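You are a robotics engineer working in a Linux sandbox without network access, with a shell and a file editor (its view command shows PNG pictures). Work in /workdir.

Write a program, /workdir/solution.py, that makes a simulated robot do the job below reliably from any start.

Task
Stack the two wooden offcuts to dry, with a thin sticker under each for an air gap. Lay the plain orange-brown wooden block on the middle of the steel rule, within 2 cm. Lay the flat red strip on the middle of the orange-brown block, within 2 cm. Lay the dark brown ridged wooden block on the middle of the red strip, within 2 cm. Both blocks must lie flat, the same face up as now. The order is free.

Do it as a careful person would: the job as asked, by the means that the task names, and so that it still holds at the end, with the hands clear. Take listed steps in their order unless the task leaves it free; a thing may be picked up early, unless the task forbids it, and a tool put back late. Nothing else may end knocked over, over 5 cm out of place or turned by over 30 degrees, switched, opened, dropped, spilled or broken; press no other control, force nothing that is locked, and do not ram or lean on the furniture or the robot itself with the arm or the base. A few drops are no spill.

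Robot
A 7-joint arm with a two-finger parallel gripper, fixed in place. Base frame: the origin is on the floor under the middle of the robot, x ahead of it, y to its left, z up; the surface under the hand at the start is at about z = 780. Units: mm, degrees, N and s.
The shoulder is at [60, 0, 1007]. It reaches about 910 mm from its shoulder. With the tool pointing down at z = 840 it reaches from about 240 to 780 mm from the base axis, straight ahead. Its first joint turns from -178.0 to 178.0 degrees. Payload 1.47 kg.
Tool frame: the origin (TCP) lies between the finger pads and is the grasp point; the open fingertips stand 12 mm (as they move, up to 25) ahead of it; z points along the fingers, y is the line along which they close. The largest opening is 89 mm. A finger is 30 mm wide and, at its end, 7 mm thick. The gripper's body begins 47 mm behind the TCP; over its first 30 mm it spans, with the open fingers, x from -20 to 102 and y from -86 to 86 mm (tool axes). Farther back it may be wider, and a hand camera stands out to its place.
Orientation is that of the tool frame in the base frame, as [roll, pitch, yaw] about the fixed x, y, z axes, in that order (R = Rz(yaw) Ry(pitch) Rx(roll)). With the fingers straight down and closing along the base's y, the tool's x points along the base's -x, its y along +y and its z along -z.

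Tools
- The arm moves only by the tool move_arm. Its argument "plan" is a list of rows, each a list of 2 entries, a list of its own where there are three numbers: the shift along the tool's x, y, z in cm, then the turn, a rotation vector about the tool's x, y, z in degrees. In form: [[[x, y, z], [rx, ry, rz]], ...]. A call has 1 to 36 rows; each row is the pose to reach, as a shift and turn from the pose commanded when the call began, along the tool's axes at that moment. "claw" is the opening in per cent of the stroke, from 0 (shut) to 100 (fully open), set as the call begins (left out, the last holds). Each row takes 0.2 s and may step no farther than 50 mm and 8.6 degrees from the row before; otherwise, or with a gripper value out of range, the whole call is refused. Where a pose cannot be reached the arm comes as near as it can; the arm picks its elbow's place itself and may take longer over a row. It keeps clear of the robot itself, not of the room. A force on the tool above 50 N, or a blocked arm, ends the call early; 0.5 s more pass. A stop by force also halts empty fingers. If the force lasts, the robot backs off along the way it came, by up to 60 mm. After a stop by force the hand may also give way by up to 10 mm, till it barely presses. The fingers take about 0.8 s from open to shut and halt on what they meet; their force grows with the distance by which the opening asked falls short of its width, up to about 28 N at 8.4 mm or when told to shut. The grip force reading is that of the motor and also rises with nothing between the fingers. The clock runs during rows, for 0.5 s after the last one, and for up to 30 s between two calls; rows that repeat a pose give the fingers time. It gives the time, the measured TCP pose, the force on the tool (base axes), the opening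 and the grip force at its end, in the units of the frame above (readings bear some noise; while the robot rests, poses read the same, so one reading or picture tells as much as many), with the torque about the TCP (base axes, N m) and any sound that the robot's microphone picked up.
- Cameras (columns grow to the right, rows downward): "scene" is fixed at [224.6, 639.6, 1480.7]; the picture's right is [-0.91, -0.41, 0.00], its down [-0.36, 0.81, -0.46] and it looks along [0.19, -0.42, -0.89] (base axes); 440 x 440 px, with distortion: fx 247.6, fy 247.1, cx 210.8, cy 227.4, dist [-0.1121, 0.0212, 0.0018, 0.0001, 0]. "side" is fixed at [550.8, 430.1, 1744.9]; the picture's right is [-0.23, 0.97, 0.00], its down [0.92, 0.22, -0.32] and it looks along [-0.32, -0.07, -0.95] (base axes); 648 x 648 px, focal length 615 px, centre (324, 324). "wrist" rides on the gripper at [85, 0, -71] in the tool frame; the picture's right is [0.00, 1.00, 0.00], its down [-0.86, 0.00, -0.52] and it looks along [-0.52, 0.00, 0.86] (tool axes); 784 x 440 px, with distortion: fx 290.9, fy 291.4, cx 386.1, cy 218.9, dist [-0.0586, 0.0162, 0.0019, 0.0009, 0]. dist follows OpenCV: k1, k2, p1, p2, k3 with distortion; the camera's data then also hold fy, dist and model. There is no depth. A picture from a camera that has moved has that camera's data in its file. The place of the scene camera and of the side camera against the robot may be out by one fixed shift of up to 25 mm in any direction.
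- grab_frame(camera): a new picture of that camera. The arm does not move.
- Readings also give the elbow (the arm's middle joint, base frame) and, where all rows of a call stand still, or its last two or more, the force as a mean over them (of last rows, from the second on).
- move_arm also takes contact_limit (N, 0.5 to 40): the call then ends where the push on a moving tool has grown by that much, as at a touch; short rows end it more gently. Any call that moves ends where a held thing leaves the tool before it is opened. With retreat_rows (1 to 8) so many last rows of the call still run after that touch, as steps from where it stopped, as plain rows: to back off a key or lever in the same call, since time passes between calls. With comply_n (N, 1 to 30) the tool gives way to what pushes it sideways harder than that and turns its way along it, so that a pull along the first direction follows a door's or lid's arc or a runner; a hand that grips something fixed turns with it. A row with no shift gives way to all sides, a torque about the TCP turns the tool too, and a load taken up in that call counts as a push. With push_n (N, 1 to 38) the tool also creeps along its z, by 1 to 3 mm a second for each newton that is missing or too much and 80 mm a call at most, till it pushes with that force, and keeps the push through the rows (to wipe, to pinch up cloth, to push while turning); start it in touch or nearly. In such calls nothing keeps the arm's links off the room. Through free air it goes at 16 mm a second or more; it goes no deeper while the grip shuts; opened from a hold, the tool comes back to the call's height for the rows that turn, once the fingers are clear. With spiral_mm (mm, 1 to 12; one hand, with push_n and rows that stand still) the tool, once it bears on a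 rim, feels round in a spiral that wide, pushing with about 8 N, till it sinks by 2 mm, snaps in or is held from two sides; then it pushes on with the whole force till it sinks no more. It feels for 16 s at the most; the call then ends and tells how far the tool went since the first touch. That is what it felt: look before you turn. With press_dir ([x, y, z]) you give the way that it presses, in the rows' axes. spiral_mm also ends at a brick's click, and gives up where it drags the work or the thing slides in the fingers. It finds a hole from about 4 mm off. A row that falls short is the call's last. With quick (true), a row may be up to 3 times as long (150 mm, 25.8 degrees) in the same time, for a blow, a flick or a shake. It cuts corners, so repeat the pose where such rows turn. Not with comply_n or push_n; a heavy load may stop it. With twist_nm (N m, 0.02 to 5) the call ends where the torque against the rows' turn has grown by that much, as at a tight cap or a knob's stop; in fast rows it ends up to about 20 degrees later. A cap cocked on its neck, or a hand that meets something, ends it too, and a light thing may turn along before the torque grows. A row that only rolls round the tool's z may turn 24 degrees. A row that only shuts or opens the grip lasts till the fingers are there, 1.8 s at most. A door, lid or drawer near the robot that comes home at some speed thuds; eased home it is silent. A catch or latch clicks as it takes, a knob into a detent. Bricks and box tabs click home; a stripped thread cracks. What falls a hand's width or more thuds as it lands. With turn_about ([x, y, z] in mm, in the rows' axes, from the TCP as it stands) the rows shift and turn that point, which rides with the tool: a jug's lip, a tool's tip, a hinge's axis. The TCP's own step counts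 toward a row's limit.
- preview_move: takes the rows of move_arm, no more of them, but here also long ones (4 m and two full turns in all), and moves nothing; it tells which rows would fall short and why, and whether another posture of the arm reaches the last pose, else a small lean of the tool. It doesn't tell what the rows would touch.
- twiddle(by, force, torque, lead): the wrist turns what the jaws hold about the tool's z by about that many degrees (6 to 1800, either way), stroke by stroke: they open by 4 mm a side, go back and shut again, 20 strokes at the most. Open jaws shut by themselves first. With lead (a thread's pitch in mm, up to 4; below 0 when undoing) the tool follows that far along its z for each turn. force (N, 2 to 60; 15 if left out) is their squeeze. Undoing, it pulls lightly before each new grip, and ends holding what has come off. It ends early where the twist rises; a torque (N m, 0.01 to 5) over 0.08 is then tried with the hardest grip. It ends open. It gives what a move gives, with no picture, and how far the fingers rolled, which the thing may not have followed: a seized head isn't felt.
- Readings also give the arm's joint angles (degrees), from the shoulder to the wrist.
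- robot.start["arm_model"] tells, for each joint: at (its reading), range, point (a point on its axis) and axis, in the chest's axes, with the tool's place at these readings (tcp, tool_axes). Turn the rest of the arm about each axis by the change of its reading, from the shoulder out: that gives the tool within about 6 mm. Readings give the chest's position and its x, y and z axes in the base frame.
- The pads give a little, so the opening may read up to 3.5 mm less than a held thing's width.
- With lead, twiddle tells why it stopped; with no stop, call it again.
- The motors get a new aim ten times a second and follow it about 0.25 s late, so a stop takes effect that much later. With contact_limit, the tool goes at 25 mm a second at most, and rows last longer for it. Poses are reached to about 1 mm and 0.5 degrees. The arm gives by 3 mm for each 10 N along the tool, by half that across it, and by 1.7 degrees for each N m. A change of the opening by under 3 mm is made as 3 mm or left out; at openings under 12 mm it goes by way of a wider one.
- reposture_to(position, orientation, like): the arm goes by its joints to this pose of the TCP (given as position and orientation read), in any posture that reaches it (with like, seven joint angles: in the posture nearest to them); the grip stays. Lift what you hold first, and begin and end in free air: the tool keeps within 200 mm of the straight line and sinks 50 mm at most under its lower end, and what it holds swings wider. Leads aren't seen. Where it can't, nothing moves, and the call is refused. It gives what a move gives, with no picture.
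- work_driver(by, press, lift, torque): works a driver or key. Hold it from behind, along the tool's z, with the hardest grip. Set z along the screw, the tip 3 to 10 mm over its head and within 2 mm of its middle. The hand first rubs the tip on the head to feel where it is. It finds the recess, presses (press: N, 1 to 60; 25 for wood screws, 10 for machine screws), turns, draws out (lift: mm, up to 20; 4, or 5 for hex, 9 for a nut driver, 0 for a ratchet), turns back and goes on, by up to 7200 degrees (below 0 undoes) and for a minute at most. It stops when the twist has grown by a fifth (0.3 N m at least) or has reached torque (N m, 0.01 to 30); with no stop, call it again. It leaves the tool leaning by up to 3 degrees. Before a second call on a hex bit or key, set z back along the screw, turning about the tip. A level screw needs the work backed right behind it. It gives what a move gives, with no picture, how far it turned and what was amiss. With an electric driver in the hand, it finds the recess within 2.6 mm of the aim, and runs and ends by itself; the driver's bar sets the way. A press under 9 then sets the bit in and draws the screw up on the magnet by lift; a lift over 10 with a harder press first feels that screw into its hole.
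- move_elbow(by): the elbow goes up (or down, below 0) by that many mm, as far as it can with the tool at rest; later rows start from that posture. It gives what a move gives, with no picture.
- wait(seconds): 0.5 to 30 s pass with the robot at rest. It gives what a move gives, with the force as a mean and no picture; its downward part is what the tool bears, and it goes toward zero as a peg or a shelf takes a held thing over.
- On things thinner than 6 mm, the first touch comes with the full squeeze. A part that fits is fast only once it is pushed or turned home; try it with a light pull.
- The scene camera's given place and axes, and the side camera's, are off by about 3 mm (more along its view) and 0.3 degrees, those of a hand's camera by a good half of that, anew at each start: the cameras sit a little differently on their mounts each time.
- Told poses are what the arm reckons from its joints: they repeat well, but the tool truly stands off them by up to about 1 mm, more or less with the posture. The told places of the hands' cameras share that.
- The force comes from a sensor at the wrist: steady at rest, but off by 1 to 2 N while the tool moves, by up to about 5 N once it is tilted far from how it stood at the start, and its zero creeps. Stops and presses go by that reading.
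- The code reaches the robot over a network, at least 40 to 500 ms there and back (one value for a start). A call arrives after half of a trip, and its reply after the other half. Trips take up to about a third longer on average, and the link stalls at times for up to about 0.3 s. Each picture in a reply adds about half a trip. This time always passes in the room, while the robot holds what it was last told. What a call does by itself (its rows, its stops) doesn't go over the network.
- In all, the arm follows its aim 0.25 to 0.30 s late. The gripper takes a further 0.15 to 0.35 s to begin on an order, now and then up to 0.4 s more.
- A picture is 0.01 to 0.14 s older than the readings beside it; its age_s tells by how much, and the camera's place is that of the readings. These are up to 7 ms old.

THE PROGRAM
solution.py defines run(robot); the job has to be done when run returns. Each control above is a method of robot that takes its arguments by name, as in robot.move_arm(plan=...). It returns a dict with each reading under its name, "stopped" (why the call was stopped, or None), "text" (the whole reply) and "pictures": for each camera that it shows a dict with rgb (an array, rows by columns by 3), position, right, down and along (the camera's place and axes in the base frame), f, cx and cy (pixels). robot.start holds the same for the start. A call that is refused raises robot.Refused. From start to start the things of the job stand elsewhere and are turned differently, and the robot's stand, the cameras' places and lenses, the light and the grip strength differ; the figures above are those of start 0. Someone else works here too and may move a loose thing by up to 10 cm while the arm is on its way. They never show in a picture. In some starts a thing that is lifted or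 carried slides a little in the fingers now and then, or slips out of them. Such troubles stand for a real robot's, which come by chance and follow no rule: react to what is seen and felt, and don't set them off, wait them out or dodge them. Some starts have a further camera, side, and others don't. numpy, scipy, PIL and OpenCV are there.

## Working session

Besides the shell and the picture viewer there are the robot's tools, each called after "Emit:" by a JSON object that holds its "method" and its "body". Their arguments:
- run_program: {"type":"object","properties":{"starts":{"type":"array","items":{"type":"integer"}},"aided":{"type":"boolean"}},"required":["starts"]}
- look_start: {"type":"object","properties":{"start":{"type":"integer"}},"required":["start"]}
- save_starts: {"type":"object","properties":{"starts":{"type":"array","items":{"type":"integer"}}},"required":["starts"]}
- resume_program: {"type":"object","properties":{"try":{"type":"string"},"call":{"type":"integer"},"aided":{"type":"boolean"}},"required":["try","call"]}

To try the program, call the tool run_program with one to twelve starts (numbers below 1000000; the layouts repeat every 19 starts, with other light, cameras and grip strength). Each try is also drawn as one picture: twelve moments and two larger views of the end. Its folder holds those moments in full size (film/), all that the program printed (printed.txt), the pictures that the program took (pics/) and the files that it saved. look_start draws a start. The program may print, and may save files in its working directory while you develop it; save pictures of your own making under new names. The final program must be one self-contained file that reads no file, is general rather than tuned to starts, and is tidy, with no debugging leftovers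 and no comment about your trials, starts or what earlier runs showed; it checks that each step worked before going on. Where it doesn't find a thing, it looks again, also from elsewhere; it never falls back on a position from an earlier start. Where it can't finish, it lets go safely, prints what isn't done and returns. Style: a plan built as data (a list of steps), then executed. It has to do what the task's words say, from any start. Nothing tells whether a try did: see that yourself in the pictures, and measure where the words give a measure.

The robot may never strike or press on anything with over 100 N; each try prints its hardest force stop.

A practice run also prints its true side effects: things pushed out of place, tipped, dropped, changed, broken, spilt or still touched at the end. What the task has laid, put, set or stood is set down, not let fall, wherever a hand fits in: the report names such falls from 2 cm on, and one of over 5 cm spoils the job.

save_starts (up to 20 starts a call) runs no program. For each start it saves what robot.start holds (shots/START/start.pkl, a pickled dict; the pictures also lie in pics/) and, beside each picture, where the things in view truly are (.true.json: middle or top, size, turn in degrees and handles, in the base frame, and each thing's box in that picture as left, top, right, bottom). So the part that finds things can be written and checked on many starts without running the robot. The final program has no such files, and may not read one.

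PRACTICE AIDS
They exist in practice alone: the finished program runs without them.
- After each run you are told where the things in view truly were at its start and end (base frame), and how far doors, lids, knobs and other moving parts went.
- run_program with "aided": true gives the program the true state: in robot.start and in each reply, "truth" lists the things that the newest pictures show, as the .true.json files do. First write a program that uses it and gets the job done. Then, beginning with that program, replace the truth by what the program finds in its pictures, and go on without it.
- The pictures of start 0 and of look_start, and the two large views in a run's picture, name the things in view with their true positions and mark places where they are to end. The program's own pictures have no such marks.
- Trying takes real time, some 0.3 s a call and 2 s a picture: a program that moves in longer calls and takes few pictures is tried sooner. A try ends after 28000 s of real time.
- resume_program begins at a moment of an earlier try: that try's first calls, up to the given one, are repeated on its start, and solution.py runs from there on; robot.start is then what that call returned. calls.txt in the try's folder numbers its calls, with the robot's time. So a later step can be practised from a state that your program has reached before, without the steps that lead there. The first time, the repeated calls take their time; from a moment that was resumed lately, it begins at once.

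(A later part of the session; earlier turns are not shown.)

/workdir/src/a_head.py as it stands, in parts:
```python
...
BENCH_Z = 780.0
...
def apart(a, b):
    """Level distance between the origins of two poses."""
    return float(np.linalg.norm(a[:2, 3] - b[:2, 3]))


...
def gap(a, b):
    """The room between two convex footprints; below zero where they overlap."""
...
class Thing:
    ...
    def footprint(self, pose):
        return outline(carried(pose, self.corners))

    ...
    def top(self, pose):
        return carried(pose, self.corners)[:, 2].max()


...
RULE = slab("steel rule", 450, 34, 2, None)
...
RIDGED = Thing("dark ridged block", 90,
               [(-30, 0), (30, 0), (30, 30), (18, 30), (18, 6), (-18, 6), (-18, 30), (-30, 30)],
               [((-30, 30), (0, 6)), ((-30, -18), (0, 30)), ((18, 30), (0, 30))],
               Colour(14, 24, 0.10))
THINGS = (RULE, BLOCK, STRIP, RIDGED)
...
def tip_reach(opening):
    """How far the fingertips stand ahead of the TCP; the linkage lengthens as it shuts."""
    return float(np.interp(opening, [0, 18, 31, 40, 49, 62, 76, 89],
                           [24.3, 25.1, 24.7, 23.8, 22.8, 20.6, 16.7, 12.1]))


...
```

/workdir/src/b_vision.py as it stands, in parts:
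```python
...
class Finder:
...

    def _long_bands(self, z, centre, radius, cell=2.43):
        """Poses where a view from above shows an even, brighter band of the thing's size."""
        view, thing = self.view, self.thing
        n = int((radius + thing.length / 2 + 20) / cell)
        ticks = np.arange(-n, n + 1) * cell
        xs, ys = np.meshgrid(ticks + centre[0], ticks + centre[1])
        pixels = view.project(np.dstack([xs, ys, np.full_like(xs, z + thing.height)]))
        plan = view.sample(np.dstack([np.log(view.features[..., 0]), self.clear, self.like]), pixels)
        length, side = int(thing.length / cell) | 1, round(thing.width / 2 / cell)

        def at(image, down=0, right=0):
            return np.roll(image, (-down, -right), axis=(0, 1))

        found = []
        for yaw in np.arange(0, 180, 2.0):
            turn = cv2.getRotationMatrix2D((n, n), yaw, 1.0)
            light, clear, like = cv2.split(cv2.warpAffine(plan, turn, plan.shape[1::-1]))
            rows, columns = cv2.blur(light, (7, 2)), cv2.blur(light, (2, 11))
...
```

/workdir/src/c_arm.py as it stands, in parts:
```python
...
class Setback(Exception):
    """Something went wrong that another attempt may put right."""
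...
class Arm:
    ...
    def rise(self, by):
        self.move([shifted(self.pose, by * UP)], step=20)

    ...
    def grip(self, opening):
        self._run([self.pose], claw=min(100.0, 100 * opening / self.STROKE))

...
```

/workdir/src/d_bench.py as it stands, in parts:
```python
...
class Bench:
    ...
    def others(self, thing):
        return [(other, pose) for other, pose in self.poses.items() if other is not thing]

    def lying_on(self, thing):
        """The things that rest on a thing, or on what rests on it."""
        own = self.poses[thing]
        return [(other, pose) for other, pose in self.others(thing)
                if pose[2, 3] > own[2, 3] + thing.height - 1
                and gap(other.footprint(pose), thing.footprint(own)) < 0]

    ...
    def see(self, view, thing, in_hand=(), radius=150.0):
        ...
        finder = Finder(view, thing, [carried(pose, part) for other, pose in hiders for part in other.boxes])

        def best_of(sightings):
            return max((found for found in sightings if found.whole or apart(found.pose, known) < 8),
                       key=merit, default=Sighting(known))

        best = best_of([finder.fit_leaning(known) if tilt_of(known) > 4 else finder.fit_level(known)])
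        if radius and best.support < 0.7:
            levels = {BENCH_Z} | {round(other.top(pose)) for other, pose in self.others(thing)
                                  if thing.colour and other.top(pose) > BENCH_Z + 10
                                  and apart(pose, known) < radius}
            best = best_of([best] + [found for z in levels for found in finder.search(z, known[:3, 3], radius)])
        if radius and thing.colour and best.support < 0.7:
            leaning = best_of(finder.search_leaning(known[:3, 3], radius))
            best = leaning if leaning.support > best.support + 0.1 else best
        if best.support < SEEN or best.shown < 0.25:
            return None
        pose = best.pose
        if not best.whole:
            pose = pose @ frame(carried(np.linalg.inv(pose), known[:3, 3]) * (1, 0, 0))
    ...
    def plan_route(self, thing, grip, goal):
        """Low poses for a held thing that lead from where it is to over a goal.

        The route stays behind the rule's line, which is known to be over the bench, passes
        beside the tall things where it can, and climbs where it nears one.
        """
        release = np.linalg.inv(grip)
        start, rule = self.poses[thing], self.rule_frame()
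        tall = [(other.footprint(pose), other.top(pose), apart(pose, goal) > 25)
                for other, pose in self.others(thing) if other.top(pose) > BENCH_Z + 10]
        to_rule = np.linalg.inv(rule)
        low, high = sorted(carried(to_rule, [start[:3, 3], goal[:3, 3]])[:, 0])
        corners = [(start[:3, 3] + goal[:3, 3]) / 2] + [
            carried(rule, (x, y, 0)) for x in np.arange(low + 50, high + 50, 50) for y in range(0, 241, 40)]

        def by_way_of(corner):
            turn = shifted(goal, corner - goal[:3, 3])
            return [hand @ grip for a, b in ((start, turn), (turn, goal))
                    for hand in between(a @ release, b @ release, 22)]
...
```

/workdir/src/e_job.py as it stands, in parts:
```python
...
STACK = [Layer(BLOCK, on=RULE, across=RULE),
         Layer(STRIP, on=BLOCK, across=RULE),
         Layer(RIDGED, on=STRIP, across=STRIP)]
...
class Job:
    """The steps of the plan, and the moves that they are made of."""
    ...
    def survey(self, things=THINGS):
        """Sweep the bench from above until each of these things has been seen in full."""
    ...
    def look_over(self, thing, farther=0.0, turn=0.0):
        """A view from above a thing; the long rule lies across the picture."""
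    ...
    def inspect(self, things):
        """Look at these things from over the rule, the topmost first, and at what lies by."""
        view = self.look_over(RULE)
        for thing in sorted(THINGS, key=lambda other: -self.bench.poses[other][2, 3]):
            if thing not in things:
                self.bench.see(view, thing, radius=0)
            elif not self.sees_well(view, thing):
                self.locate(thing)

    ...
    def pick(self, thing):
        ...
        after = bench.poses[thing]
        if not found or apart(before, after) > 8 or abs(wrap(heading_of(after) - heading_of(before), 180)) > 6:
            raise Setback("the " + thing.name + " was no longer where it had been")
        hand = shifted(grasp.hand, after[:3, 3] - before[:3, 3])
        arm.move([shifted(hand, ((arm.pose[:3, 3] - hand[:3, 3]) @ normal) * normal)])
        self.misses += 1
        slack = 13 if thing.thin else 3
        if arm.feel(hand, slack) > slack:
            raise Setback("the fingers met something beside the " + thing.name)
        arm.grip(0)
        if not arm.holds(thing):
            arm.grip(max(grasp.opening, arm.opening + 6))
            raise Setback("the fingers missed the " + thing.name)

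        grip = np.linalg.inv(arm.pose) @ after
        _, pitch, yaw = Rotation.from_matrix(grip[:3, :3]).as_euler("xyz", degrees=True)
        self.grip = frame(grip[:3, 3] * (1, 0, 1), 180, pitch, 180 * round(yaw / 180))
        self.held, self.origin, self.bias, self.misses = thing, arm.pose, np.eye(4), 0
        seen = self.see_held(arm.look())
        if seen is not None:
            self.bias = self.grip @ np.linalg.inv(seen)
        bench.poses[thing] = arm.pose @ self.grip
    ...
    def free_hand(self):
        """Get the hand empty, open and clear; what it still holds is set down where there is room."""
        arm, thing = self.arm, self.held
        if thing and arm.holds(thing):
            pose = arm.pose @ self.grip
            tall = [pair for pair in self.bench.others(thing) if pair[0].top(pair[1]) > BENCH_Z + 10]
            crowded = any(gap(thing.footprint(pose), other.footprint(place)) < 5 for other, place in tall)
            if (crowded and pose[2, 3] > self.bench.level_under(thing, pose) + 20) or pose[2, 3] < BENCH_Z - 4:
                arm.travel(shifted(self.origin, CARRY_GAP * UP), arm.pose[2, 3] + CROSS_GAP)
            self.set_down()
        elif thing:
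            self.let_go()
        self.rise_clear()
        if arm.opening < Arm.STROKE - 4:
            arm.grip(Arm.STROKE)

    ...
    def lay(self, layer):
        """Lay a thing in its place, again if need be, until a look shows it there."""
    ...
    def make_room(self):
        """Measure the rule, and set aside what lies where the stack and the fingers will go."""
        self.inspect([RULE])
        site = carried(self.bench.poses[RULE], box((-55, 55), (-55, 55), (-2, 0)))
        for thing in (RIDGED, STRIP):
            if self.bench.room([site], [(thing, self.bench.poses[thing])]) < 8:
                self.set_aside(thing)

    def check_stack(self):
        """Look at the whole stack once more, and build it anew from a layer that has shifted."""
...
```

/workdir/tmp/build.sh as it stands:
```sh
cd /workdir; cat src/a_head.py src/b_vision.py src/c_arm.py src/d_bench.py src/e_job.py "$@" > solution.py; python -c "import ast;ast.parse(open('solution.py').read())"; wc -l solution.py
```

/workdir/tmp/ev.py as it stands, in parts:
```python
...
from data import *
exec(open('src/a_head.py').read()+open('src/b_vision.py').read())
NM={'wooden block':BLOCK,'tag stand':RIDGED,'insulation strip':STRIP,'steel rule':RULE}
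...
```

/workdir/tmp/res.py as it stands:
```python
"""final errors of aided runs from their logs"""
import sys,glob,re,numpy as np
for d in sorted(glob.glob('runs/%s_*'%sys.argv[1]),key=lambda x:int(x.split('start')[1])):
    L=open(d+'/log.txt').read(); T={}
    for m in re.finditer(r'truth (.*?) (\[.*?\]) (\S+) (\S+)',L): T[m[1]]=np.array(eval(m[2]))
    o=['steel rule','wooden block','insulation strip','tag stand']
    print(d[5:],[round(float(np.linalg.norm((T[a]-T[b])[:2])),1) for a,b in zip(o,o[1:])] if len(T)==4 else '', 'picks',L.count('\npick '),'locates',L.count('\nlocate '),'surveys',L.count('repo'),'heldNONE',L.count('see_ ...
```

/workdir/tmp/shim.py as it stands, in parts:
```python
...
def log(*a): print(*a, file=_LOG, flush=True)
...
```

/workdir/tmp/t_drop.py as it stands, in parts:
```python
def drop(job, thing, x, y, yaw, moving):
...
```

```bash
cd /workdir && cp -r src src_bak_009 && python - <<'EOF'
import re
def sub(f, a, b):
    s=open(f).read(); assert s.count(a)==1,(f,a,s.count(a)); open(f,'w').write(s.replace(a,b))
B,C,D,E='src/b_vision.py','src/c_arm.py','src/d_bench.py','src/e_job.py'
sub(B,'''def _long_bands(self, z, centre, radius, cell=2.43):
        """Poses where a view from above shows an even, brighter band of the thing's size."""
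        view, thing = self.view, self.thing
''','''def _long_bands(self, z, centre, radius):
        """Poses where a view from above shows an even, brighter band of the thing's size."""
        view, thing = self.view, self.thing
        side = 7    # cells from the band's middle to its rim
        cell = thing.width / 2 / side
''')
sub(B,"        length, side = int(thing.length / cell) | 1, round(thing.width / 2 / cell)\n","        length = int(thing.length / cell) | 1\n")
sub(E,'''        """Look at these things from over the rule, the topmost first, and at what lies by."""
        view = self.look_over(RULE)
        for thing in sorted(THINGS, key=lambda other: -self.bench.poses[other][2, 3]):
''','''        """Look at these things from over the rule, upper layers first, and at what lies by."""
        view = self.look_over(RULE)
        for thing in reversed(THINGS):
''')
sub(E,'''            raise Setback("the fingers met something beside the " + thing.name)
        arm.grip(0)
''','''            raise Setback("the fingers met something beside the " + thing.name)
        if thing.thin and after[2, 3] > BENCH_Z + 10:
            # The fingers lengthen as they shut, and would drag the block under them along.
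            arm.rise(tip_reach(thing.width) - tip_reach(grasp.opening))
        arm.grip(0)
''')
sub(D,'''    def lying_on(self, thing):''','''    def tall(self, thing):
        """The other things that stand well up from the bench."""
        return [(other, pose) for other, pose in self.others(thing)
                if other.top(pose) > BENCH_Z + 10]

    def lying_on(self, thing):''')
sub(D,'''            levels = {BENCH_Z} | {round(other.top(pose)) for other, pose in self.others(thing)
                                  if thing.colour and other.top(pose) > BENCH_Z + 10
                                  and apart(pose, known) < radius}
''','''            levels = {BENCH_Z} | {round(other.top(pose)) for other, pose in self.tall(thing)
                                  if thing.colour and apart(pose, known) < radius}
''')
sub(D,'''                for other, pose in self.others(thing) if other.top(pose) > BENCH_Z + 10]
        to_rule''','''                for other, pose in self.tall(thing)]
        to_rule''')
sub(E,'''            tall = [pair for pair in self.bench.others(thing) if pair[0].top(pair[1]) > BENCH_Z + 10]
            crowded = any(gap(thing.footprint(pose), other.footprint(place)) < 5 for other, place in tall)
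''','''            crowded = any(gap(thing.footprint(pose), other.footprint(place)) < 5
                          for other, place in self.bench.tall(thing))
''')
EOF
awk 'length>100{print FILENAME": "FNR": "length}' src/*.py
```

```text
src/b_vision.py: 122: 101
src/b_vision.py: 131: 105
src/b_vision.py: 135: 108
src/b_vision.py: 136: 113
src/b_vision.py: 158: 103
src/b_vision.py: 183: 108
src/b_vision.py: 195: 112
src/b_vision.py: 233: 107
src/b_vision.py: 259: 101
src/c_arm.py: 68: 105
src/d_bench.py: 59: 109
src/d_bench.py: 62: 101
src/d_bench.py: 65: 102
src/d_bench.py: 69: 112
src/d_bench.py: 92: 103
src/d_bench.py: 109: 107
src/d_bench.py: 132: 108
src/d_bench.py: 143: 105
src/e_job.py: 42: 104
src/e_job.py: 48: 104
src/e_job.py: 54: 101
src/e_job.py: 55: 102
src/e_job.py: 62: 103
src/e_job.py: 71: 101
src/e_job.py: 140: 111
src/e_job.py: 167: 101
src/e_job.py: 168: 105
src/e_job.py: 227: 102
src/e_job.py: 233: 111
src/e_job.py: 250: 114
src/e_job.py: 311: 102
src/e_job.py: 326: 108
src/e_job.py: 336: 102
```

```bash
cd /workdir && sh tmp/build.sh tmp/shim.py
```

```text
1129 solution.py
```

Emit:
{"method": "run_program", "body": {"starts": [6,8,14,16,17,18], "aided": true}}

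```text
start 6: the program ran to its end; ended at 168 s after 86 calls; force stops 0; side effects: none; picture: runs/010_start6/film.png
truly, at the start (base frame, mm): wooden block middle [406.0, 451.0, 797.0], turned 0.0 degrees; steel rule middle [471.0, 114.0, 781.0], turned -94.0 degrees; insulation strip middle [450.0, -443.0, 781.0], turned 0.0 degrees; tag stand middle [597.0, -149.0, 795.0], turned 0.0 degrees; marker pen middle [588.0, 262.0, 785.0], turned -3.0 degrees; charger lead middle [763.0, 105.0, 785.0]; black cable cutting middle [762.0, -149.0, 788.0], turned -7.0 degrees; black cable cutting middle [773.0, -128.0, 788.0], turned -7.0 degrees; black cable cutting middle [785.0, -107.0, 788.0], turned -7.0 degrees; black cable cutting middle [796.0, -85.0, 788.0], turned -7.0 degrees
truly, at the end (base frame, mm): wooden block middle [472.0, 115.0, 799.0], turned -94.0 degrees; steel rule middle [471.0, 114.0, 781.0], turned -94.0 degrees; insulation strip middle [469.0, 116.0, 818.0], turned -5.0 degrees; tag stand middle [468.0, 120.0, 834.0], turned 85.0 degrees; marker pen middle [588.0, 262.0, 785.0], turned -3.0 degrees; charger lead middle [763.0, 105.0, 785.0]; black cable cutting middle [796.0, -85.0, 788.0], turned -7.0 degrees; black cable cutting middle [785.0, -107.0, 788.0], turned -7.0 degrees; hand micrometer middle [558.0, 495.0, 788.0], turned -12.0 degrees; black cable cutting middle [773.0, -128.0, 788.0], turned -7.0 degrees; bent wire middle [877.0, 49.0, 795.0], turned 0.0 degrees; black cable cutting middle [762.0, -149.0, 788.0], turned -7.0 degrees; hand micrometer thimble middle [620.0, 504.0, 789.0], turned to -0.0 degrees (shut 0.0, open 360.0); bent wire middle [904.0, 54.0, 796.0], turned 12.0 degrees
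truly, parts that move: hand micrometer thimble turns from 0 (shut) to 360 (open) degrees: -0 at the start, -0 to -0 on the way, -0 at the end; water bath thermostat dial turns from 0 (shut) to 180 (open) degrees: -0 at the start, -0 to -0 on the way, -0 at the end; register cupboard left door turns from 0 (shut) to 105 (open) degrees: 0 at the start, 0 to 0 on the way, 0 at the end; register cupboard right door turns from 0 (shut) to 105 (open) degrees: 0 at the start, 0 to 0 on the way, 0 at the end; stationery cupboard right door turns from 0 (shut) to 105 (open) degrees: 0 at the start, 0 to 0 on the way, 0 at the end
Trying again: a move was stopped in row 2: the held thing left the tool.
The stack is built.

start 8: the program ran to its end; ended at 186 s after 100 calls; force stops 0; side effects: none; picture: runs/010_start8/film.png
truly, at the start (base frame, mm): wooden block middle [122.0, 627.0, 797.0], turned 45.0 degrees; steel rule middle [278.0, 356.0, 781.0], turned 134.0 degrees; insulation strip middle [620.0, 12.0, 781.0], turned 45.0 degrees; tag stand middle [529.0, 312.0, 795.0], turned 45.0 degrees; marker pen middle [231.0, 601.0, 785.0], turned 42.0 degrees
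truly, at the end (base frame, mm): wooden block middle [279.0, 354.0, 799.0], turned -46.0 degrees; steel rule middle [278.0, 356.0, 781.0], turned 134.0 degrees; insulation strip middle [281.0, 354.0, 818.0], turned 44.0 degrees; tag stand middle [278.0, 353.0, 834.0], turned 134.0 degrees; marker pen middle [231.0, 601.0, 785.0], turned 42.0 degrees; charger lead middle [465.0, 614.0, 785.0]; black cable cutting middle [637.0, 456.0, 788.0], turned 38.0 degrees; black cable cutting middle [630.0, 479.0, 788.0], turned 38.0 degrees; black cable cutting middle [645.0, 433.0, 788.0], turned 38.0 degrees; black cable cutting middle [623.0, 503.0, 788.0], turned 38.0 degrees; bent wire middle [585.0, 655.0, 795.0], turned 45.0 degrees
truly, parts that move: hand micrometer thimble turns from 0 (shut) to 360 (open) degrees: -0 at the start, -0 to -0 on the way, -0 at the end
Trying again: the orange-brown block was no longer where it had been.
Trying again: a move was stopped in row 8: the held thing left the tool.
The stack is built.

start 14: the program ran to its end; ended at 119 s after 70 calls; force stops 0; side effects: none; picture: runs/010_start14/film.png
truly, at the start (base frame, mm): wooden block middle [44.0, 666.0, 797.0], turned 45.0 degrees; steel rule middle [323.0, 484.0, 781.0], turned -49.0 degrees; insulation strip middle [684.0, 173.0, 781.0], turned 45.0 degrees; tag stand middle [522.0, 303.0, 795.0], turned 45.0 degrees
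truly, at the end (base frame, mm): wooden block middle [325.0, 484.0, 799.0], turned -49.0 degrees; steel rule middle [323.0, 484.0, 781.0], turned -49.0 degrees; insulation strip middle [324.0, 482.0, 818.0], turned 41.0 degrees; tag stand middle [325.0, 484.0, 834.0], turned 131.0 degrees; marker pen middle [301.0, 672.0, 785.0], turned 42.0 degrees; charger lead middle [536.0, 685.0, 785.0]; black cable cutting middle [694.0, 574.0, 788.0], turned 38.0 degrees; black cable cutting middle [701.0, 550.0, 788.0], turned 38.0 degrees; black cable cutting middle [708.0, 527.0, 788.0], turned 38.0 degrees; bent wire middle [656.0, 725.0, 795.0], turned 45.0 degrees; hand micrometer middle [116.0, 815.0, 788.0], turned 33.0 degrees; black cable cutting middle [716.0, 504.0, 788.0], turned 38.0 degrees
truly, parts that move: hand micrometer thimble turns from 0 (shut) to 360 (open) degrees: -0 at the start, -0 to -0 on the way, -0 at the end; register cupboard left door turns from 0 (shut) to 105 (open) degrees: 0 at the start, 0 to 0 on the way, 0 at the end; register cupboard right door turns from 0 (shut) to 105 (open) degrees: 0 at the start, 0 to 0 on the way, 0 at the end; stationery cupboard left door turns from 0 (shut) to 105 (open) degrees: 0 at the start, 0 to 0 on the way, 0 at the end
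The stack is built.

start 16: the program ran to its end; ended at 122 s after 72 calls; force stops 0; side effects: none; picture: runs/010_start16/film.png
truly, at the start (base frame, mm): wooden block middle [132.0, 745.0, 797.0], turned 45.0 degrees; steel rule middle [252.0, 484.0, 781.0], turned -49.0 degrees; insulation strip middle [656.0, 182.0, 781.0], turned 45.0 degrees; tag stand middle [491.0, 368.0, 795.0], turned 45.0 degrees; marker pen middle [231.0, 672.0, 785.0], turned 42.0 degrees
truly, at the end (base frame, mm): wooden block middle [251.0, 485.0, 799.0], turned -50.0 degrees; steel rule middle [252.0, 484.0, 781.0], turned -49.0 degrees; insulation strip middle [251.0, 485.0, 818.0], turned 41.0 degrees; tag stand middle [251.0, 486.0, 834.0], turned 131.0 degrees; marker pen middle [231.0, 672.0, 785.0], turned 42.0 degrees; charger lead middle [465.0, 685.0, 785.0]; black cable cutting middle [623.0, 574.0, 788.0], turned 38.0 degrees; black cable cutting middle [630.0, 550.0, 788.0], turned 38.0 degrees; black cable cutting middle [637.0, 527.0, 788.0], turned 38.0 degrees; hand micrometer middle [45.0, 815.0, 788.0], turned 33.0 degrees; bent wire middle [585.0, 725.0, 795.0], turned 45.0 degrees; black cable cutting middle [645.0, 504.0, 788.0], turned 38.0 degrees
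truly, parts that move: hand micrometer thimble turns from 0 (shut) to 360 (open) degrees: -0 at the start, -0 to -0 on the way, -0 at the end; water bath power switch turns from 0 (shut) to 50 (open) degrees: -0 at the start, -0 to -0 on the way, -0 at the end; register cupboard right door turns from 0 (shut) to 105 (open) degrees: 0 at the start, 0 to 0 on the way, 0 at the end; stationery cupboard left door turns from 0 (shut) to 105 (open) degrees: 0 at the start, 0 to 0 on the way, 0 at the end
The stack is built.

start 17: the program ran to its end; ended at 124 s after 79 calls; force stops 0; side effects: none; picture: runs/010_start17/film.png
truly, at the start (base frame, mm): wooden block middle [-2.0, 719.0, 797.0], turned 45.0 degrees; steel rule middle [288.0, 519.0, 781.0], turned -49.0 degrees; insulation strip middle [530.0, 185.0, 781.0], turned 45.0 degrees; tag stand middle [513.0, 416.0, 795.0], turned 45.0 degrees; black cable cutting middle [680.0, 539.0, 788.0], turned 38.0 degrees; black cable cutting middle [673.0, 562.0, 788.0], turned 38.0 degrees
truly, at the end (base frame, mm): wooden block middle [291.0, 519.0, 799.0], turned -49.0 degrees; steel rule middle [288.0, 519.0, 781.0], turned -49.0 degrees; insulation strip middle [293.0, 519.0, 818.0], turned 41.0 degrees; tag stand middle [293.0, 519.0, 834.0], turned 131.0 degrees; marker pen middle [266.0, 707.0, 785.0], turned 42.0 degrees; charger lead middle [500.0, 720.0, 785.0]; black cable cutting middle [659.0, 609.0, 788.0], turned 38.0 degrees; black cable cutting middle [665.0, 586.0, 788.0], turned 38.0 degrees; black cable cutting middle [673.0, 562.0, 788.0], turned 38.0 degrees; bent wire middle [620.0, 761.0, 795.0], turned 45.0 degrees; hand micrometer middle [80.0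, 851.0, 788.0], turned 33.0 degrees; black cable cutting middle [680.0, 539.0, 788.0], turned 38.0 degrees
truly, parts that move: hand micrometer thimble turns from 0 (shut) to 360 (open) degrees: -0 at the start, -0 to -0 on the way, -0 at the end; water bath thermostat dial turns from 0 (shut) to 180 (open) degrees: -0 at the start, -0 to -0 on the way, -0 at the end; water bath power switch turns from 0 (shut) to 50 (open) degrees: -0 at the start, -0 to -0 on the way, -0 at the end; stationery cupboard left door turns from 0 (shut) to 105 (open) degrees: 0 at the start, 0 to 0 on the way, 0 at the end
Trying again: the orange-brown block was no longer where it had been.
The stack is built.

start 18: the program ran to its end; ended at 126 s after 70 calls; force stops 0; side effects: none; picture: runs/010_start18/film.png
truly, at the start (base frame, mm): wooden block middle [64.0, 581.0, 797.0], turned 45.0 degrees; steel rule middle [261.0, 487.0, 781.0], turned 135.0 degrees; insulation strip middle [688.0, 190.0, 781.0], turned 45.0 degrees; tag stand middle [564.0, 338.0, 795.0], turned 45.0 degrees; marker pen middle [301.0, 601.0, 785.0], turned 42.0 degrees; hand micrometer middle [116.0, 745.0, 788.0], turned 33.0 degrees
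truly, at the end (base frame, mm): wooden block middle [263.0, 487.0, 799.0], turned -44.0 degrees; steel rule middle [261.0, 487.0, 781.0], turned 135.0 degrees; insulation strip middle [264.0, 486.0, 818.0], turned 45.0 degrees; tag stand middle [264.0, 485.0, 834.0], turned -45.0 degrees; marker pen middle [301.0, 601.0, 785.0], turned 42.0 degrees; hand micrometer middle [116.0, 745.0, 788.0], turned 33.0 degrees; charger lead middle [536.0, 614.0, 785.0]; hand micrometer thimble middle [153.0, 795.0, 789.0], turned to -0.0 degrees (shut 0.0, open 360.0); bent wire middle [656.0, 655.0, 795.0], turned 45.0 degrees
truly, parts that move: hand micrometer thimble turns from 0 (shut) to 360 (open) degrees: -0 at the start, -0 to -0 on the way, -0 at the end; water bath thermostat dial turns from 0 (shut) to 180 (open) degrees: -0 at the start, -0 to -0 on the way, -0 at the end; register cupboard left door turns from 0 (shut) to 105 (open) degrees: 0 at the start, 0 to 0 on the way, 0 at the end; register cupboard right door turns from 0 (shut) to 105 (open) degrees: 0 at the start, 0 to 0 on the way, 0 at the end
The stack is built.
```

View /workdir/runs/010_start6/film.png

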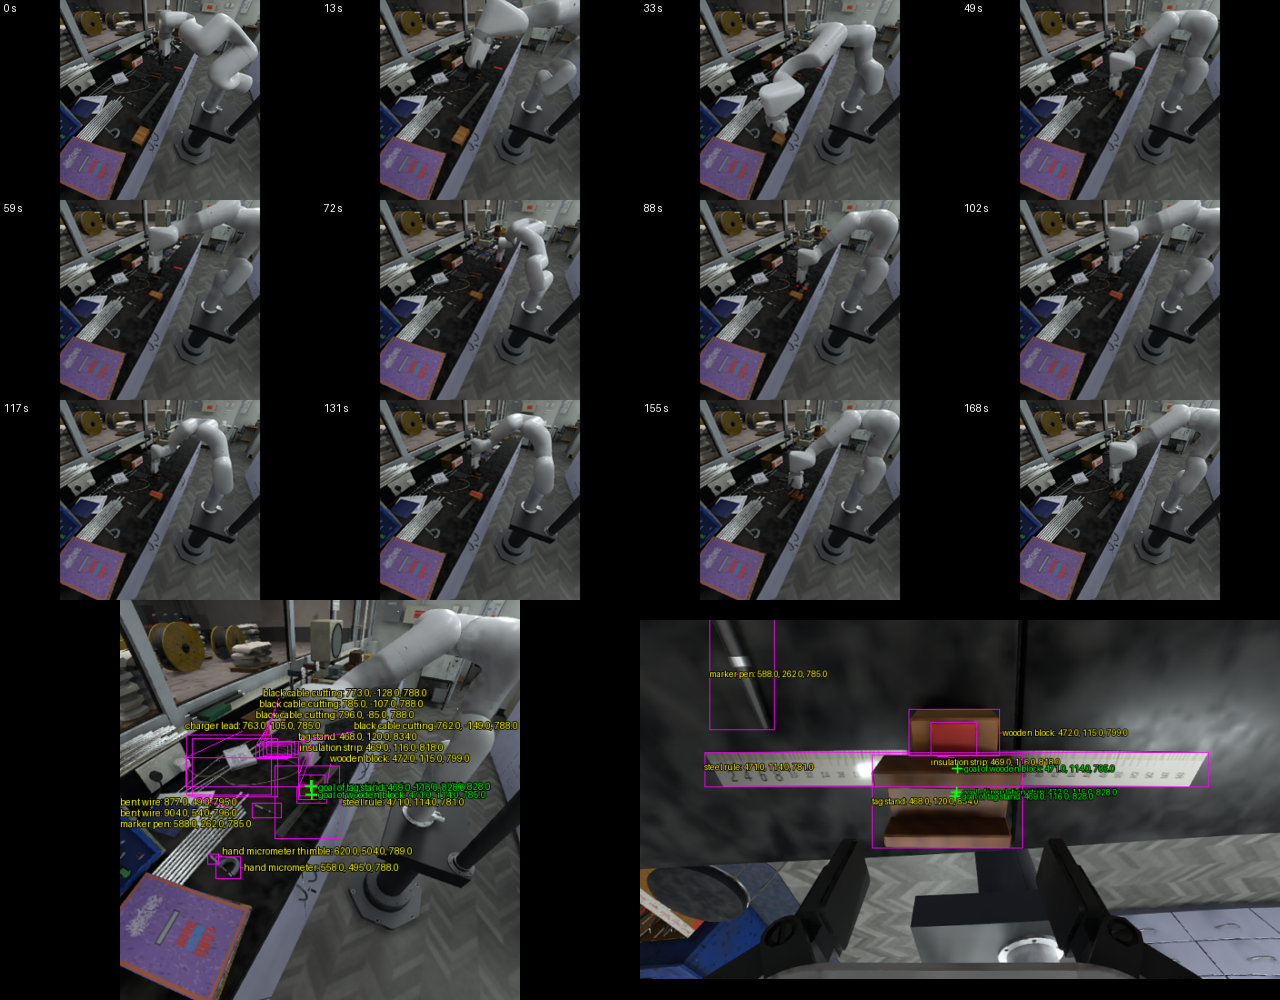

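```bash
cd /workdir && python tmp/res.py 010; grep -n -B8 -A25 "held thing left" runs/010_start6/log.txt | cut -c1-170 | head -80
```

```text
010_start6 [1.4, 2.8, 3.2] picks 4 locates 5 surveys 3 heldNONE 0 SHORT 0 ["carry Setback('a move was stopped in row 2: the held thing left the tool')"]
010_start8 [2.2, 2.0, 3.2] picks 5 locates 5 surveys 4 heldNONE 0 SHORT 0 ["pick Setback('the orange-brown block was no longer where it had been')", "carry Setback('a move was stopped in row 8: the held thing left the tool')"]
010_start14 [2.0, 2.2, 2.8] picks 3 locates 3 surveys 1 heldNONE 0 SHORT 0 []
010_start16 [1.0, 1.4, 1.4] picks 3 locates 3 surveys 2 heldNONE 0 SHORT 0 []
010_start17 [3.0, 2.0, 0.0] picks 4 locates 4 surveys 2 heldNONE 0 SHORT 0 ["pick Setback('the orange-brown block was no longer where it had been')"]
010_start18 [2.0, 1.4, 1.0] picks 3 locates 3 surveys 1 heldNONE 0 SHORT 0 []
118-    112.1 move 2 {} [595.6, -148.4, 851.7] [-180, 0, 0] w 76.4 Fz 0.0  
119-    116.5 move 18 {'contact_limit': 3.0} [595.1, -148.2, 804.8] [180, 0, 0] w 76.4 Fz -0.1  
120-    118.8 move 1 {'claw': 0.0} [595.4, -148.5, 805.2] [180, 0, 0] w 60.0 Fz 2.9  
121-   snap 19
122-   see_held [-2.9, -0.6, 30.3] h-0.0 t0.6 -> [-2.9, -0.6, 30.3] h-0.0 t0.6 (0.3s)
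123-carry dark ridged block
124-   plan_route 253,146,32 252,142,32 251,138,32 250,134,32 249,130,32 248,126,32 248,122,32 228,110,32 189,92,32 151,73,32 113,54,49 74,36,52 36,17,52 -2,-1,52 (0.5s)
125-      truth tag stand [594.0, -147.0, 795.0] 1.0 0
126:    121.7 move 2 {} [595.1, -148.3, 836.9] [180, 0, 0] w 49.7 Fz 0.1 stopped in row 2: the held thing left the tool; th 
127:!! carry Setback('a move was stopped in row 2: the held thing left the tool')
128-let_go
129-    123.1 move 3 {} [595.5, -148.3, 865.3] [180, 0, 0] w 0.0 Fz -0.2  
130-    125.1 move 1 {'claw': 100.0} [595.5, -148.3, 865.0] [180, 0, 0] w 88.8 Fz -0.2  
131-locate dark ridged block
132-    126.8 move 4 {} [594.8, -148.1, 890.2] [180, 0, 0] w 88.8 Fz -0.2  
133-   snap 20
134-   see dark ridged block [591.7, -146.2, 780.0] h0.7 t0.0 sup 0.82 sh 1.00 True (0.1s)
135-pick dark ridged block
136-   choose_grasp [591.7, -146.2, 804.9] h0.7 t0.0 open 76 room 100.0 (0.1s)
137-    129.0 move 1 {'claw': 85.4} [594.8, -148.1, 890.1] [180, 0, 0] w 75.7 Fz -0.1  
138-    130.7 move 4 {} [591.2, -146.1, 850.8] [-180, 0, 1] w 75.7 Fz 0.1  
139-   snap 21
140-   see dark ridged block [592.1, -146.0, 780.0] h0.8 t0.0 sup 0.94 sh 1.00 True (0.1s)
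141-    132.5 move 2 {} [593.0, -146.4, 851.1] [180, 0, 1] w 75.7 Fz -0.2  
142-    137.0 move 18 {'contact_limit': 3.0} [591.1, -145.8, 805.2] [180, 0, 1] w 75.7 Fz 0.1  
143-    139.3 move 1 {'claw': 0.0} [591.2, -146.0, 805.4] [180, 0, 1] w 60.0 Fz 1.8  
144-   snap 22
145-   see_held [-2.0, -0.5, 30.2] h-0.0 t0.8 -> [-2.0, -0.5, 30.2] h-0.0 t0.8 (0.2s)
146-carry dark ridged block
147-   plan_route 251,142,32 242,133,32 234,123,32 226,113,32 218,104,32 209,94,32 201,84,32 177,71,32 137,55,32 97,39,52 57,23,52 17,7,52 (0.4s)
148-      truth tag stand [594.0, -145.0, 826.0] 1.0 0
149-    141.9 move 2 {} [591.5, -145.5, 836.6] [180, 0, 1] w 60.0 Fz -1.6  
150-   snap 23
151-   see_held [-2.1, -0.5, 30.1] h-0.0 t0.8 -> [0.8, 0.0, 25.3] h-0.0 t0.1 (0.2s)
152-      truth tag stand [514.0, -25.0, 828.0] 85.0 0
```

Emit:
{"method": "run_program", "body": {"starts": [2,5,7,10,12,13], "aided": true}}

```text
start 2: the program ran to its end; ended at 150 s after 74 calls; force stops 0; side effects: none; picture: runs/011_start2/film.png
truly, at the start (base frame, mm): wooden block middle [20.0, 697.0, 797.0], turned 45.0 degrees; steel rule middle [252.0, 484.0, 781.0], turned -49.0 degrees; insulation strip middle [618.0, 290.0, 781.0], turned 45.0 degrees; tag stand middle [481.0, 392.0, 795.0], turned 45.0 degrees; marker pen middle [231.0, 672.0, 785.0], turned 42.0 degrees
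truly, at the end (base frame, mm): wooden block middle [252.0, 484.0, 799.0], turned -50.0 degrees; steel rule middle [252.0, 484.0, 781.0], turned -49.0 degrees; insulation strip middle [252.0, 486.0, 818.0], turned 40.0 degrees; tag stand middle [252.0, 489.0, 834.0], turned 130.0 degrees; marker pen middle [231.0, 672.0, 785.0], turned 42.0 degrees; charger lead middle [465.0, 685.0, 785.0]; black cable cutting middle [623.0, 574.0, 788.0], turned 38.0 degrees; black cable cutting middle [630.0, 550.0, 788.0], turned 38.0 degrees; black cable cutting middle [637.0, 527.0, 788.0], turned 38.0 degrees; bent wire middle [585.0, 725.0, 795.0], turned 45.0 degrees; hand micrometer middle [45.0, 815.0, 788.0], turned 33.0 degrees; black cable cutting middle [645.0, 504.0, 788.0], turned 38.0 degrees
truly, parts that move: hand micrometer thimble turns from 0 (shut) to 360 (open) degrees: -0 at the start, -0 to -0 on the way, -0 at the end; water bath power switch turns from 0 (shut) to 50 (open) degrees: -0 at the start, -0 to -0 on the way, -0 at the end
The stack is built.

start 5: the program ran to its end; ended at 120 s after 75 calls; force stops 0; side effects: none; picture: runs/011_start5/film.png
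truly, at the start (base frame, mm): wooden block middle [265.0, 538.0, 797.0], turned 45.0 degrees; steel rule middle [352.0, 352.0, 781.0], turned -47.0 degrees; insulation strip middle [580.0, 212.0, 781.0], turned 45.0 degrees; tag stand middle [486.0, 339.0, 795.0], turned 45.0 degrees
truly, at the end (base frame, mm): wooden block middle [353.0, 354.0, 799.0], turned -47.0 degrees; steel rule middle [352.0, 352.0, 781.0], turned -47.0 degrees; insulation strip middle [355.0, 355.0, 818.0], turned 43.0 degrees; tag stand middle [354.0, 357.0, 834.0], turned 133.0 degrees; marker pen middle [301.0, 672.0, 785.0], turned 42.0 degrees; charger lead middle [536.0, 685.0, 785.0]; black cable cutting middle [716.0, 504.0, 788.0], turned 38.0 degrees; black cable cutting middle [708.0, 527.0, 788.0], turned 38.0 degrees; black cable cutting middle [701.0, 550.0, 788.0], turned 38.0 degrees; black cable cutting middle [694.0, 574.0, 788.0], turned 38.0 degrees
truly, parts that move: hand micrometer thimble turns from 0 (shut) to 360 (open) degrees: -0 at the start, -0 to -0 on the way, -0 at the end; register cupboard key turns from 0 (shut) to 90 (open) degrees: -0 at the start, -0 to -0 on the way, -0 at the end; register cupboard right door turns from 0 (shut) to 105 (open) degrees: 0 at the start, 0 to 0 on the way, 0 at the end; stationery cupboard left door turns from 0 (shut) to 105 (open) degrees: 0 at the start, 0 to 0 on the way, 0 at the end
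The stack is built.

start 7: the program ran to its end; ended at 154 s after 82 calls; force stops 0; side effects: none; picture: runs/011_start7/film.png
truly, at the start (base frame, mm): wooden block middle [33.0, 597.0, 797.0], turned 45.0 degrees; steel rule middle [252.0, 484.0, 781.0], turned -49.0 degrees; insulation strip middle [638.0, 423.0, 781.0], turned 45.0 degrees; tag stand middle [510.0, 363.0, 795.0], turned 45.0 degrees; marker pen middle [231.0, 672.0, 785.0], turned 42.0 degrees; charger lead middle [465.0, 685.0, 785.0]; black cable cutting middle [637.0, 527.0, 788.0], turned 38.0 degrees; black cable cutting middle [630.0, 550.0, 788.0], turned 38.0 degrees; black cable cutting middle [645.0, 504.0, 788.0], turned 38.0 degrees; black cable cutting middle [623.0, 574.0, 788.0], turned 38.0 degrees; bent wire middle [585.0, 725.0, 795.0], turned 45.0 degrees
truly, at the end (base frame, mm): wooden block middle [250.0, 484.0, 799.0], turned -49.0 degrees; steel rule middle [252.0, 484.0, 781.0], turned -49.0 degrees; insulation strip middle [247.0, 486.0, 818.0], turned 41.0 degrees; tag stand middle [245.0, 487.0, 834.0], turned 131.0 degrees; marker pen middle [231.0, 672.0, 785.0], turned 42.0 degrees; charger lead middle [465.0, 685.0, 785.0]; black cable cutting middle [623.0, 574.0, 788.0], turned 38.0 degrees; black cable cutting middle [630.0, 550.0, 788.0], turned 38.0 degrees; hand micrometer middle [45.0, 815.0, 788.0], turned 33.0 degrees; black cable cutting middle [637.0, 527.0, 788.0], turned 38.0 degrees; bent wire middle [585.0, 725.0, 795.0], turned 45.0 degrees; black cable cutting middle [645.0, 504.0, 788.0], turned 38.0 degrees
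truly, parts that move: hand micrometer thimble turns from 0 (shut) to 360 (open) degrees: -0 at the start, -0 to -0 on the way, -0 at the end; register cupboard right door turns from 0 (shut) to 105 (open) degrees: 0 at the start, 0 to 0 on the way, 0 at the end; stationery cupboard left door turns from 0 (shut) to 105 (open) degrees: 0 at the start, 0 to 0 on the way, 0 at the end
Trying again: a move was stopped in row 3: the held thing left the tool.
The stack is built.

start 10: the program ran to its end; ended at 184 s after 101 calls; force stops 0; side effects: none; picture: runs/011_start10/film.png
truly, at the start (base frame, mm): wooden block middle [239.0, 659.0, 797.0], turned 45.0 degrees; steel rule middle [376.0, 312.0, 781.0], turned 136.0 degrees; insulation strip middle [625.0, 48.0, 781.0], turned 45.0 degrees; tag stand middle [552.0, 297.0, 795.0], turned 45.0 degrees; marker pen middle [301.0, 601.0, 785.0], turned 42.0 degrees
truly, at the end (base frame, mm): wooden block middle [374.0, 312.0, 799.0], turned -44.0 degrees; steel rule middle [376.0, 312.0, 781.0], turned 136.0 degrees; insulation strip middle [374.0, 312.0, 818.0], turned 46.0 degrees; tag stand middle [375.0, 314.0, 834.0], turned -44.0 degrees; marker pen middle [301.0, 601.0, 785.0], turned 42.0 degrees; charger lead middle [536.0, 614.0, 785.0]; black cable cutting middle [716.0, 433.0, 788.0], turned 38.0 degrees; black cable cutting middle [708.0, 456.0, 788.0], turned 38.0 degrees; black cable cutting middle [701.0, 479.0, 788.0], turned 38.0 degrees; black cable cutting middle [694.0, 503.0, 788.0], turned 38.0 degrees
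truly, parts that move: hand micrometer thimble turns from 0 (shut) to 360 (open) degrees: -0 at the start, -0 to -0 on the way, -0 at the end
Trying again: the orange-brown block was no longer where it had been.
Trying again: a move was stopped in row 2: the held thing left the tool.
Trying again: a move was stopped in row 1: the held thing left the tool.
The stack is built.

start 12: the program ran to its end; ended at 134 s after 74 calls; force stops 0; side effects: none; picture: runs/011_start12/film.png
truly, at the start (base frame, mm): wooden block middle [79.0, 558.0, 797.0], turned 45.0 degrees; steel rule middle [288.0, 448.0, 781.0], turned -49.0 degrees; insulation strip middle [557.0, 124.0, 781.0], turned 45.0 degrees; tag stand middle [511.0, 365.0, 795.0], turned 45.0 degrees; marker pen middle [266.0, 637.0, 785.0], turned 42.0 degrees; charger lead middle [501.0, 649.0, 785.0]; hand micrometer middle [80.0, 780.0, 788.0], turned 33.0 degrees
truly, at the end (base frame, mm): wooden block middle [288.0, 449.0, 799.0], turned -49.0 degrees; steel rule middle [288.0, 448.0, 781.0], turned -49.0 degrees; insulation strip middle [289.0, 449.0, 818.0], turned 41.0 degrees; tag stand middle [289.0, 448.0, 834.0], turned 131.0 degrees; marker pen middle [266.0, 637.0, 785.0], turned 42.0 degrees; charger lead middle [501.0, 649.0, 785.0]; black cable cutting middle [659.0, 538.0, 788.0], turned 38.0 degrees; black cable cutting middle [666.0, 515.0, 788.0], turned 38.0 degrees; black cable cutting middle [673.0, 491.0, 788.0], turned 38.0 degrees; bent wire middle [621.0, 690.0, 795.0], turned 45.0 degrees; hand micrometer middle [80.0, 780.0, 788.0], turned 33.0 degrees; black cable cutting middle [680.0, 469.0, 788.0], turned 38.0 degrees
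truly, parts that move: hand micrometer thimble turns from 0 (shut) to 360 (open) degrees: -0 at the start, -0 to -0 on the way, -0 at the end; register cupboard right door turns from 0 (shut) to 105 (open) degrees: 0 at the start, 0 to 0 on the way, 0 at the end; stationery cupboard left door turns from 0 (shut) to 105 (open) degrees: 0 at the start, 0 to 0 on the way, 0 at the end
The stack is built.

start 13: the program ran to its end; ended at 153 s after 83 calls; force stops 0; side effects: none; picture: runs/011_start13/film.png
truly, at the start (base frame, mm): wooden block middle [137.0, 676.0, 797.0], turned 45.0 degrees; steel rule middle [342.0, 310.0, 781.0], turned -42.0 degrees; insulation strip middle [607.0, 177.0, 781.0], turned 45.0 degrees; tag stand middle [521.0, 375.0, 795.0], turned 45.0 degrees; marker pen middle [266.0, 637.0, 785.0], turned 42.0 degrees; charger lead middle [501.0, 649.0, 785.0]; black cable cutting middle [680.0, 469.0, 788.0], turned 38.0 degrees
truly, at the end (base frame, mm): wooden block middle [343.0, 312.0, 799.0], turned -42.0 degrees; steel rule middle [342.0, 310.0, 781.0], turned -42.0 degrees; insulation strip middle [344.0, 313.0, 818.0], turned 48.0 degrees; tag stand middle [344.0, 316.0, 834.0], turned -42.0 degrees; marker pen middle [266.0, 637.0, 785.0], turned 42.0 degrees; black cable cutting middle [680.0, 469.0, 788.0], turned 38.0 degrees; charger lead middle [501.0, 649.0, 785.0]; black cable cutting middle [673.0, 491.0, 788.0], turned 38.0 degrees; black cable cutting middle [666.0, 515.0, 788.0], turned 38.0 degrees; black cable cutting middle [659.0, 538.0, 788.0], turned 38.0 degrees
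truly, parts that move: hand micrometer thimble turns from 0 (shut) to 360 (open) degrees: -0 at the start, -0 to -0 on the way, -0 at the end; stationery cupboard left door turns from 0 (shut) to 105 (open) degrees: 0 at the start, 0 to 0 on the way, 0 at the end
Trying again: a move was stopped in row 7: the held thing left the tool.
The stack is built.
```

```bash
cd /workdir && python tmp/res.py 011; cat > tmp/t_drop2.py <<'EOF'

def test(robot):
    job = Job(robot); job.survey(); job.make_room(); job.lay(STACK[0]); job.lay(STACK[1])
    k = int(robot.start['position'][0])
    rng = np.random.default_rng(k)
    sc = [(22, 3, 0, 0), (60, 10, 0, 0), (45, 5, 0, 0), (70, 15, 0, 1), (35, 0, 0, 0)]
    if k % 2: sc = [(50, 20, 5, 0), (85, 25, 0, 1), (38, 12, 0, 0), (66, 0, 0, 0), (28, 30, 0, 0)]
    for x, y, yaw, moving in sc:
        drop(job, RIDGED, x, y, yaw, moving)
        try: job.lay(STACK[2]); job.check_stack(); log('RECOVERED')
        except (Unfinished, Setback) as e: log('FAILED', e); return
EOF
sed -n '1,/^def test/p' tmp/t_drop.py | sed '$d' > tmp/t_dropfn.py; sh tmp/build.sh tmp/shim.py tmp/t_dropfn.py tmp/t_drop2.py; python - <<'EOF'
import pickle,glob
for f in sorted(glob.glob('/workdir/shots/*/start.pkl'),key=lambda x:int(x.split('/')[-2]))[:20]:
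    s=pickle.load(open(f,'rb')); print(f.split('/')[-2], int(s['position'][0])%2, end='; ')
EOF
```

```text
011_start2 [0.0, 2.0, 3.0] picks 3 locates 3 surveys 1 heldNONE 0 SHORT 0 []
011_start5 [2.2, 1.4, 3.2] picks 3 locates 3 surveys 2 heldNONE 0 SHORT 0 []
011_start7 [2.0, 3.6, 1.4] picks 4 locates 4 surveys 1 heldNONE 1 SHORT 0 ["carry Setback('a move was stopped in row 3: the held thing left the tool')"]
011_start10 [2.2, 1.0, 2.2] picks 5 locates 5 surveys 3 heldNONE 0 SHORT 0 ["pick Setback('the orange-brown block was no longer where it had been')", "carry Setback('a move was stopped in row 2: the held thing left the tool')", "let_go Setback('a move was stopped in row 1: the held thing left the tool')"]
011_start12 [1.0, 1.0, 1.0] picks 3 locates 3 surveys 3 heldNONE 1 SHORT 0 []
011_start13 [1.4, 2.2, 3.0] picks 4 locates 4 surveys 1 heldNONE 0 SHORT 0 ["carry Setback('a move was stopped in row 7: the held thing left the tool')"]
1161 solution.py
0 0; 1 0; 2 0; 3 0; 4 1; 5 0; 6 0; 7 0; 8 1; 9 0; 10 0; 11 0; 12 1; 13 1; 14 0; 15 1; 16 1; 17 0; 18 0; 
```

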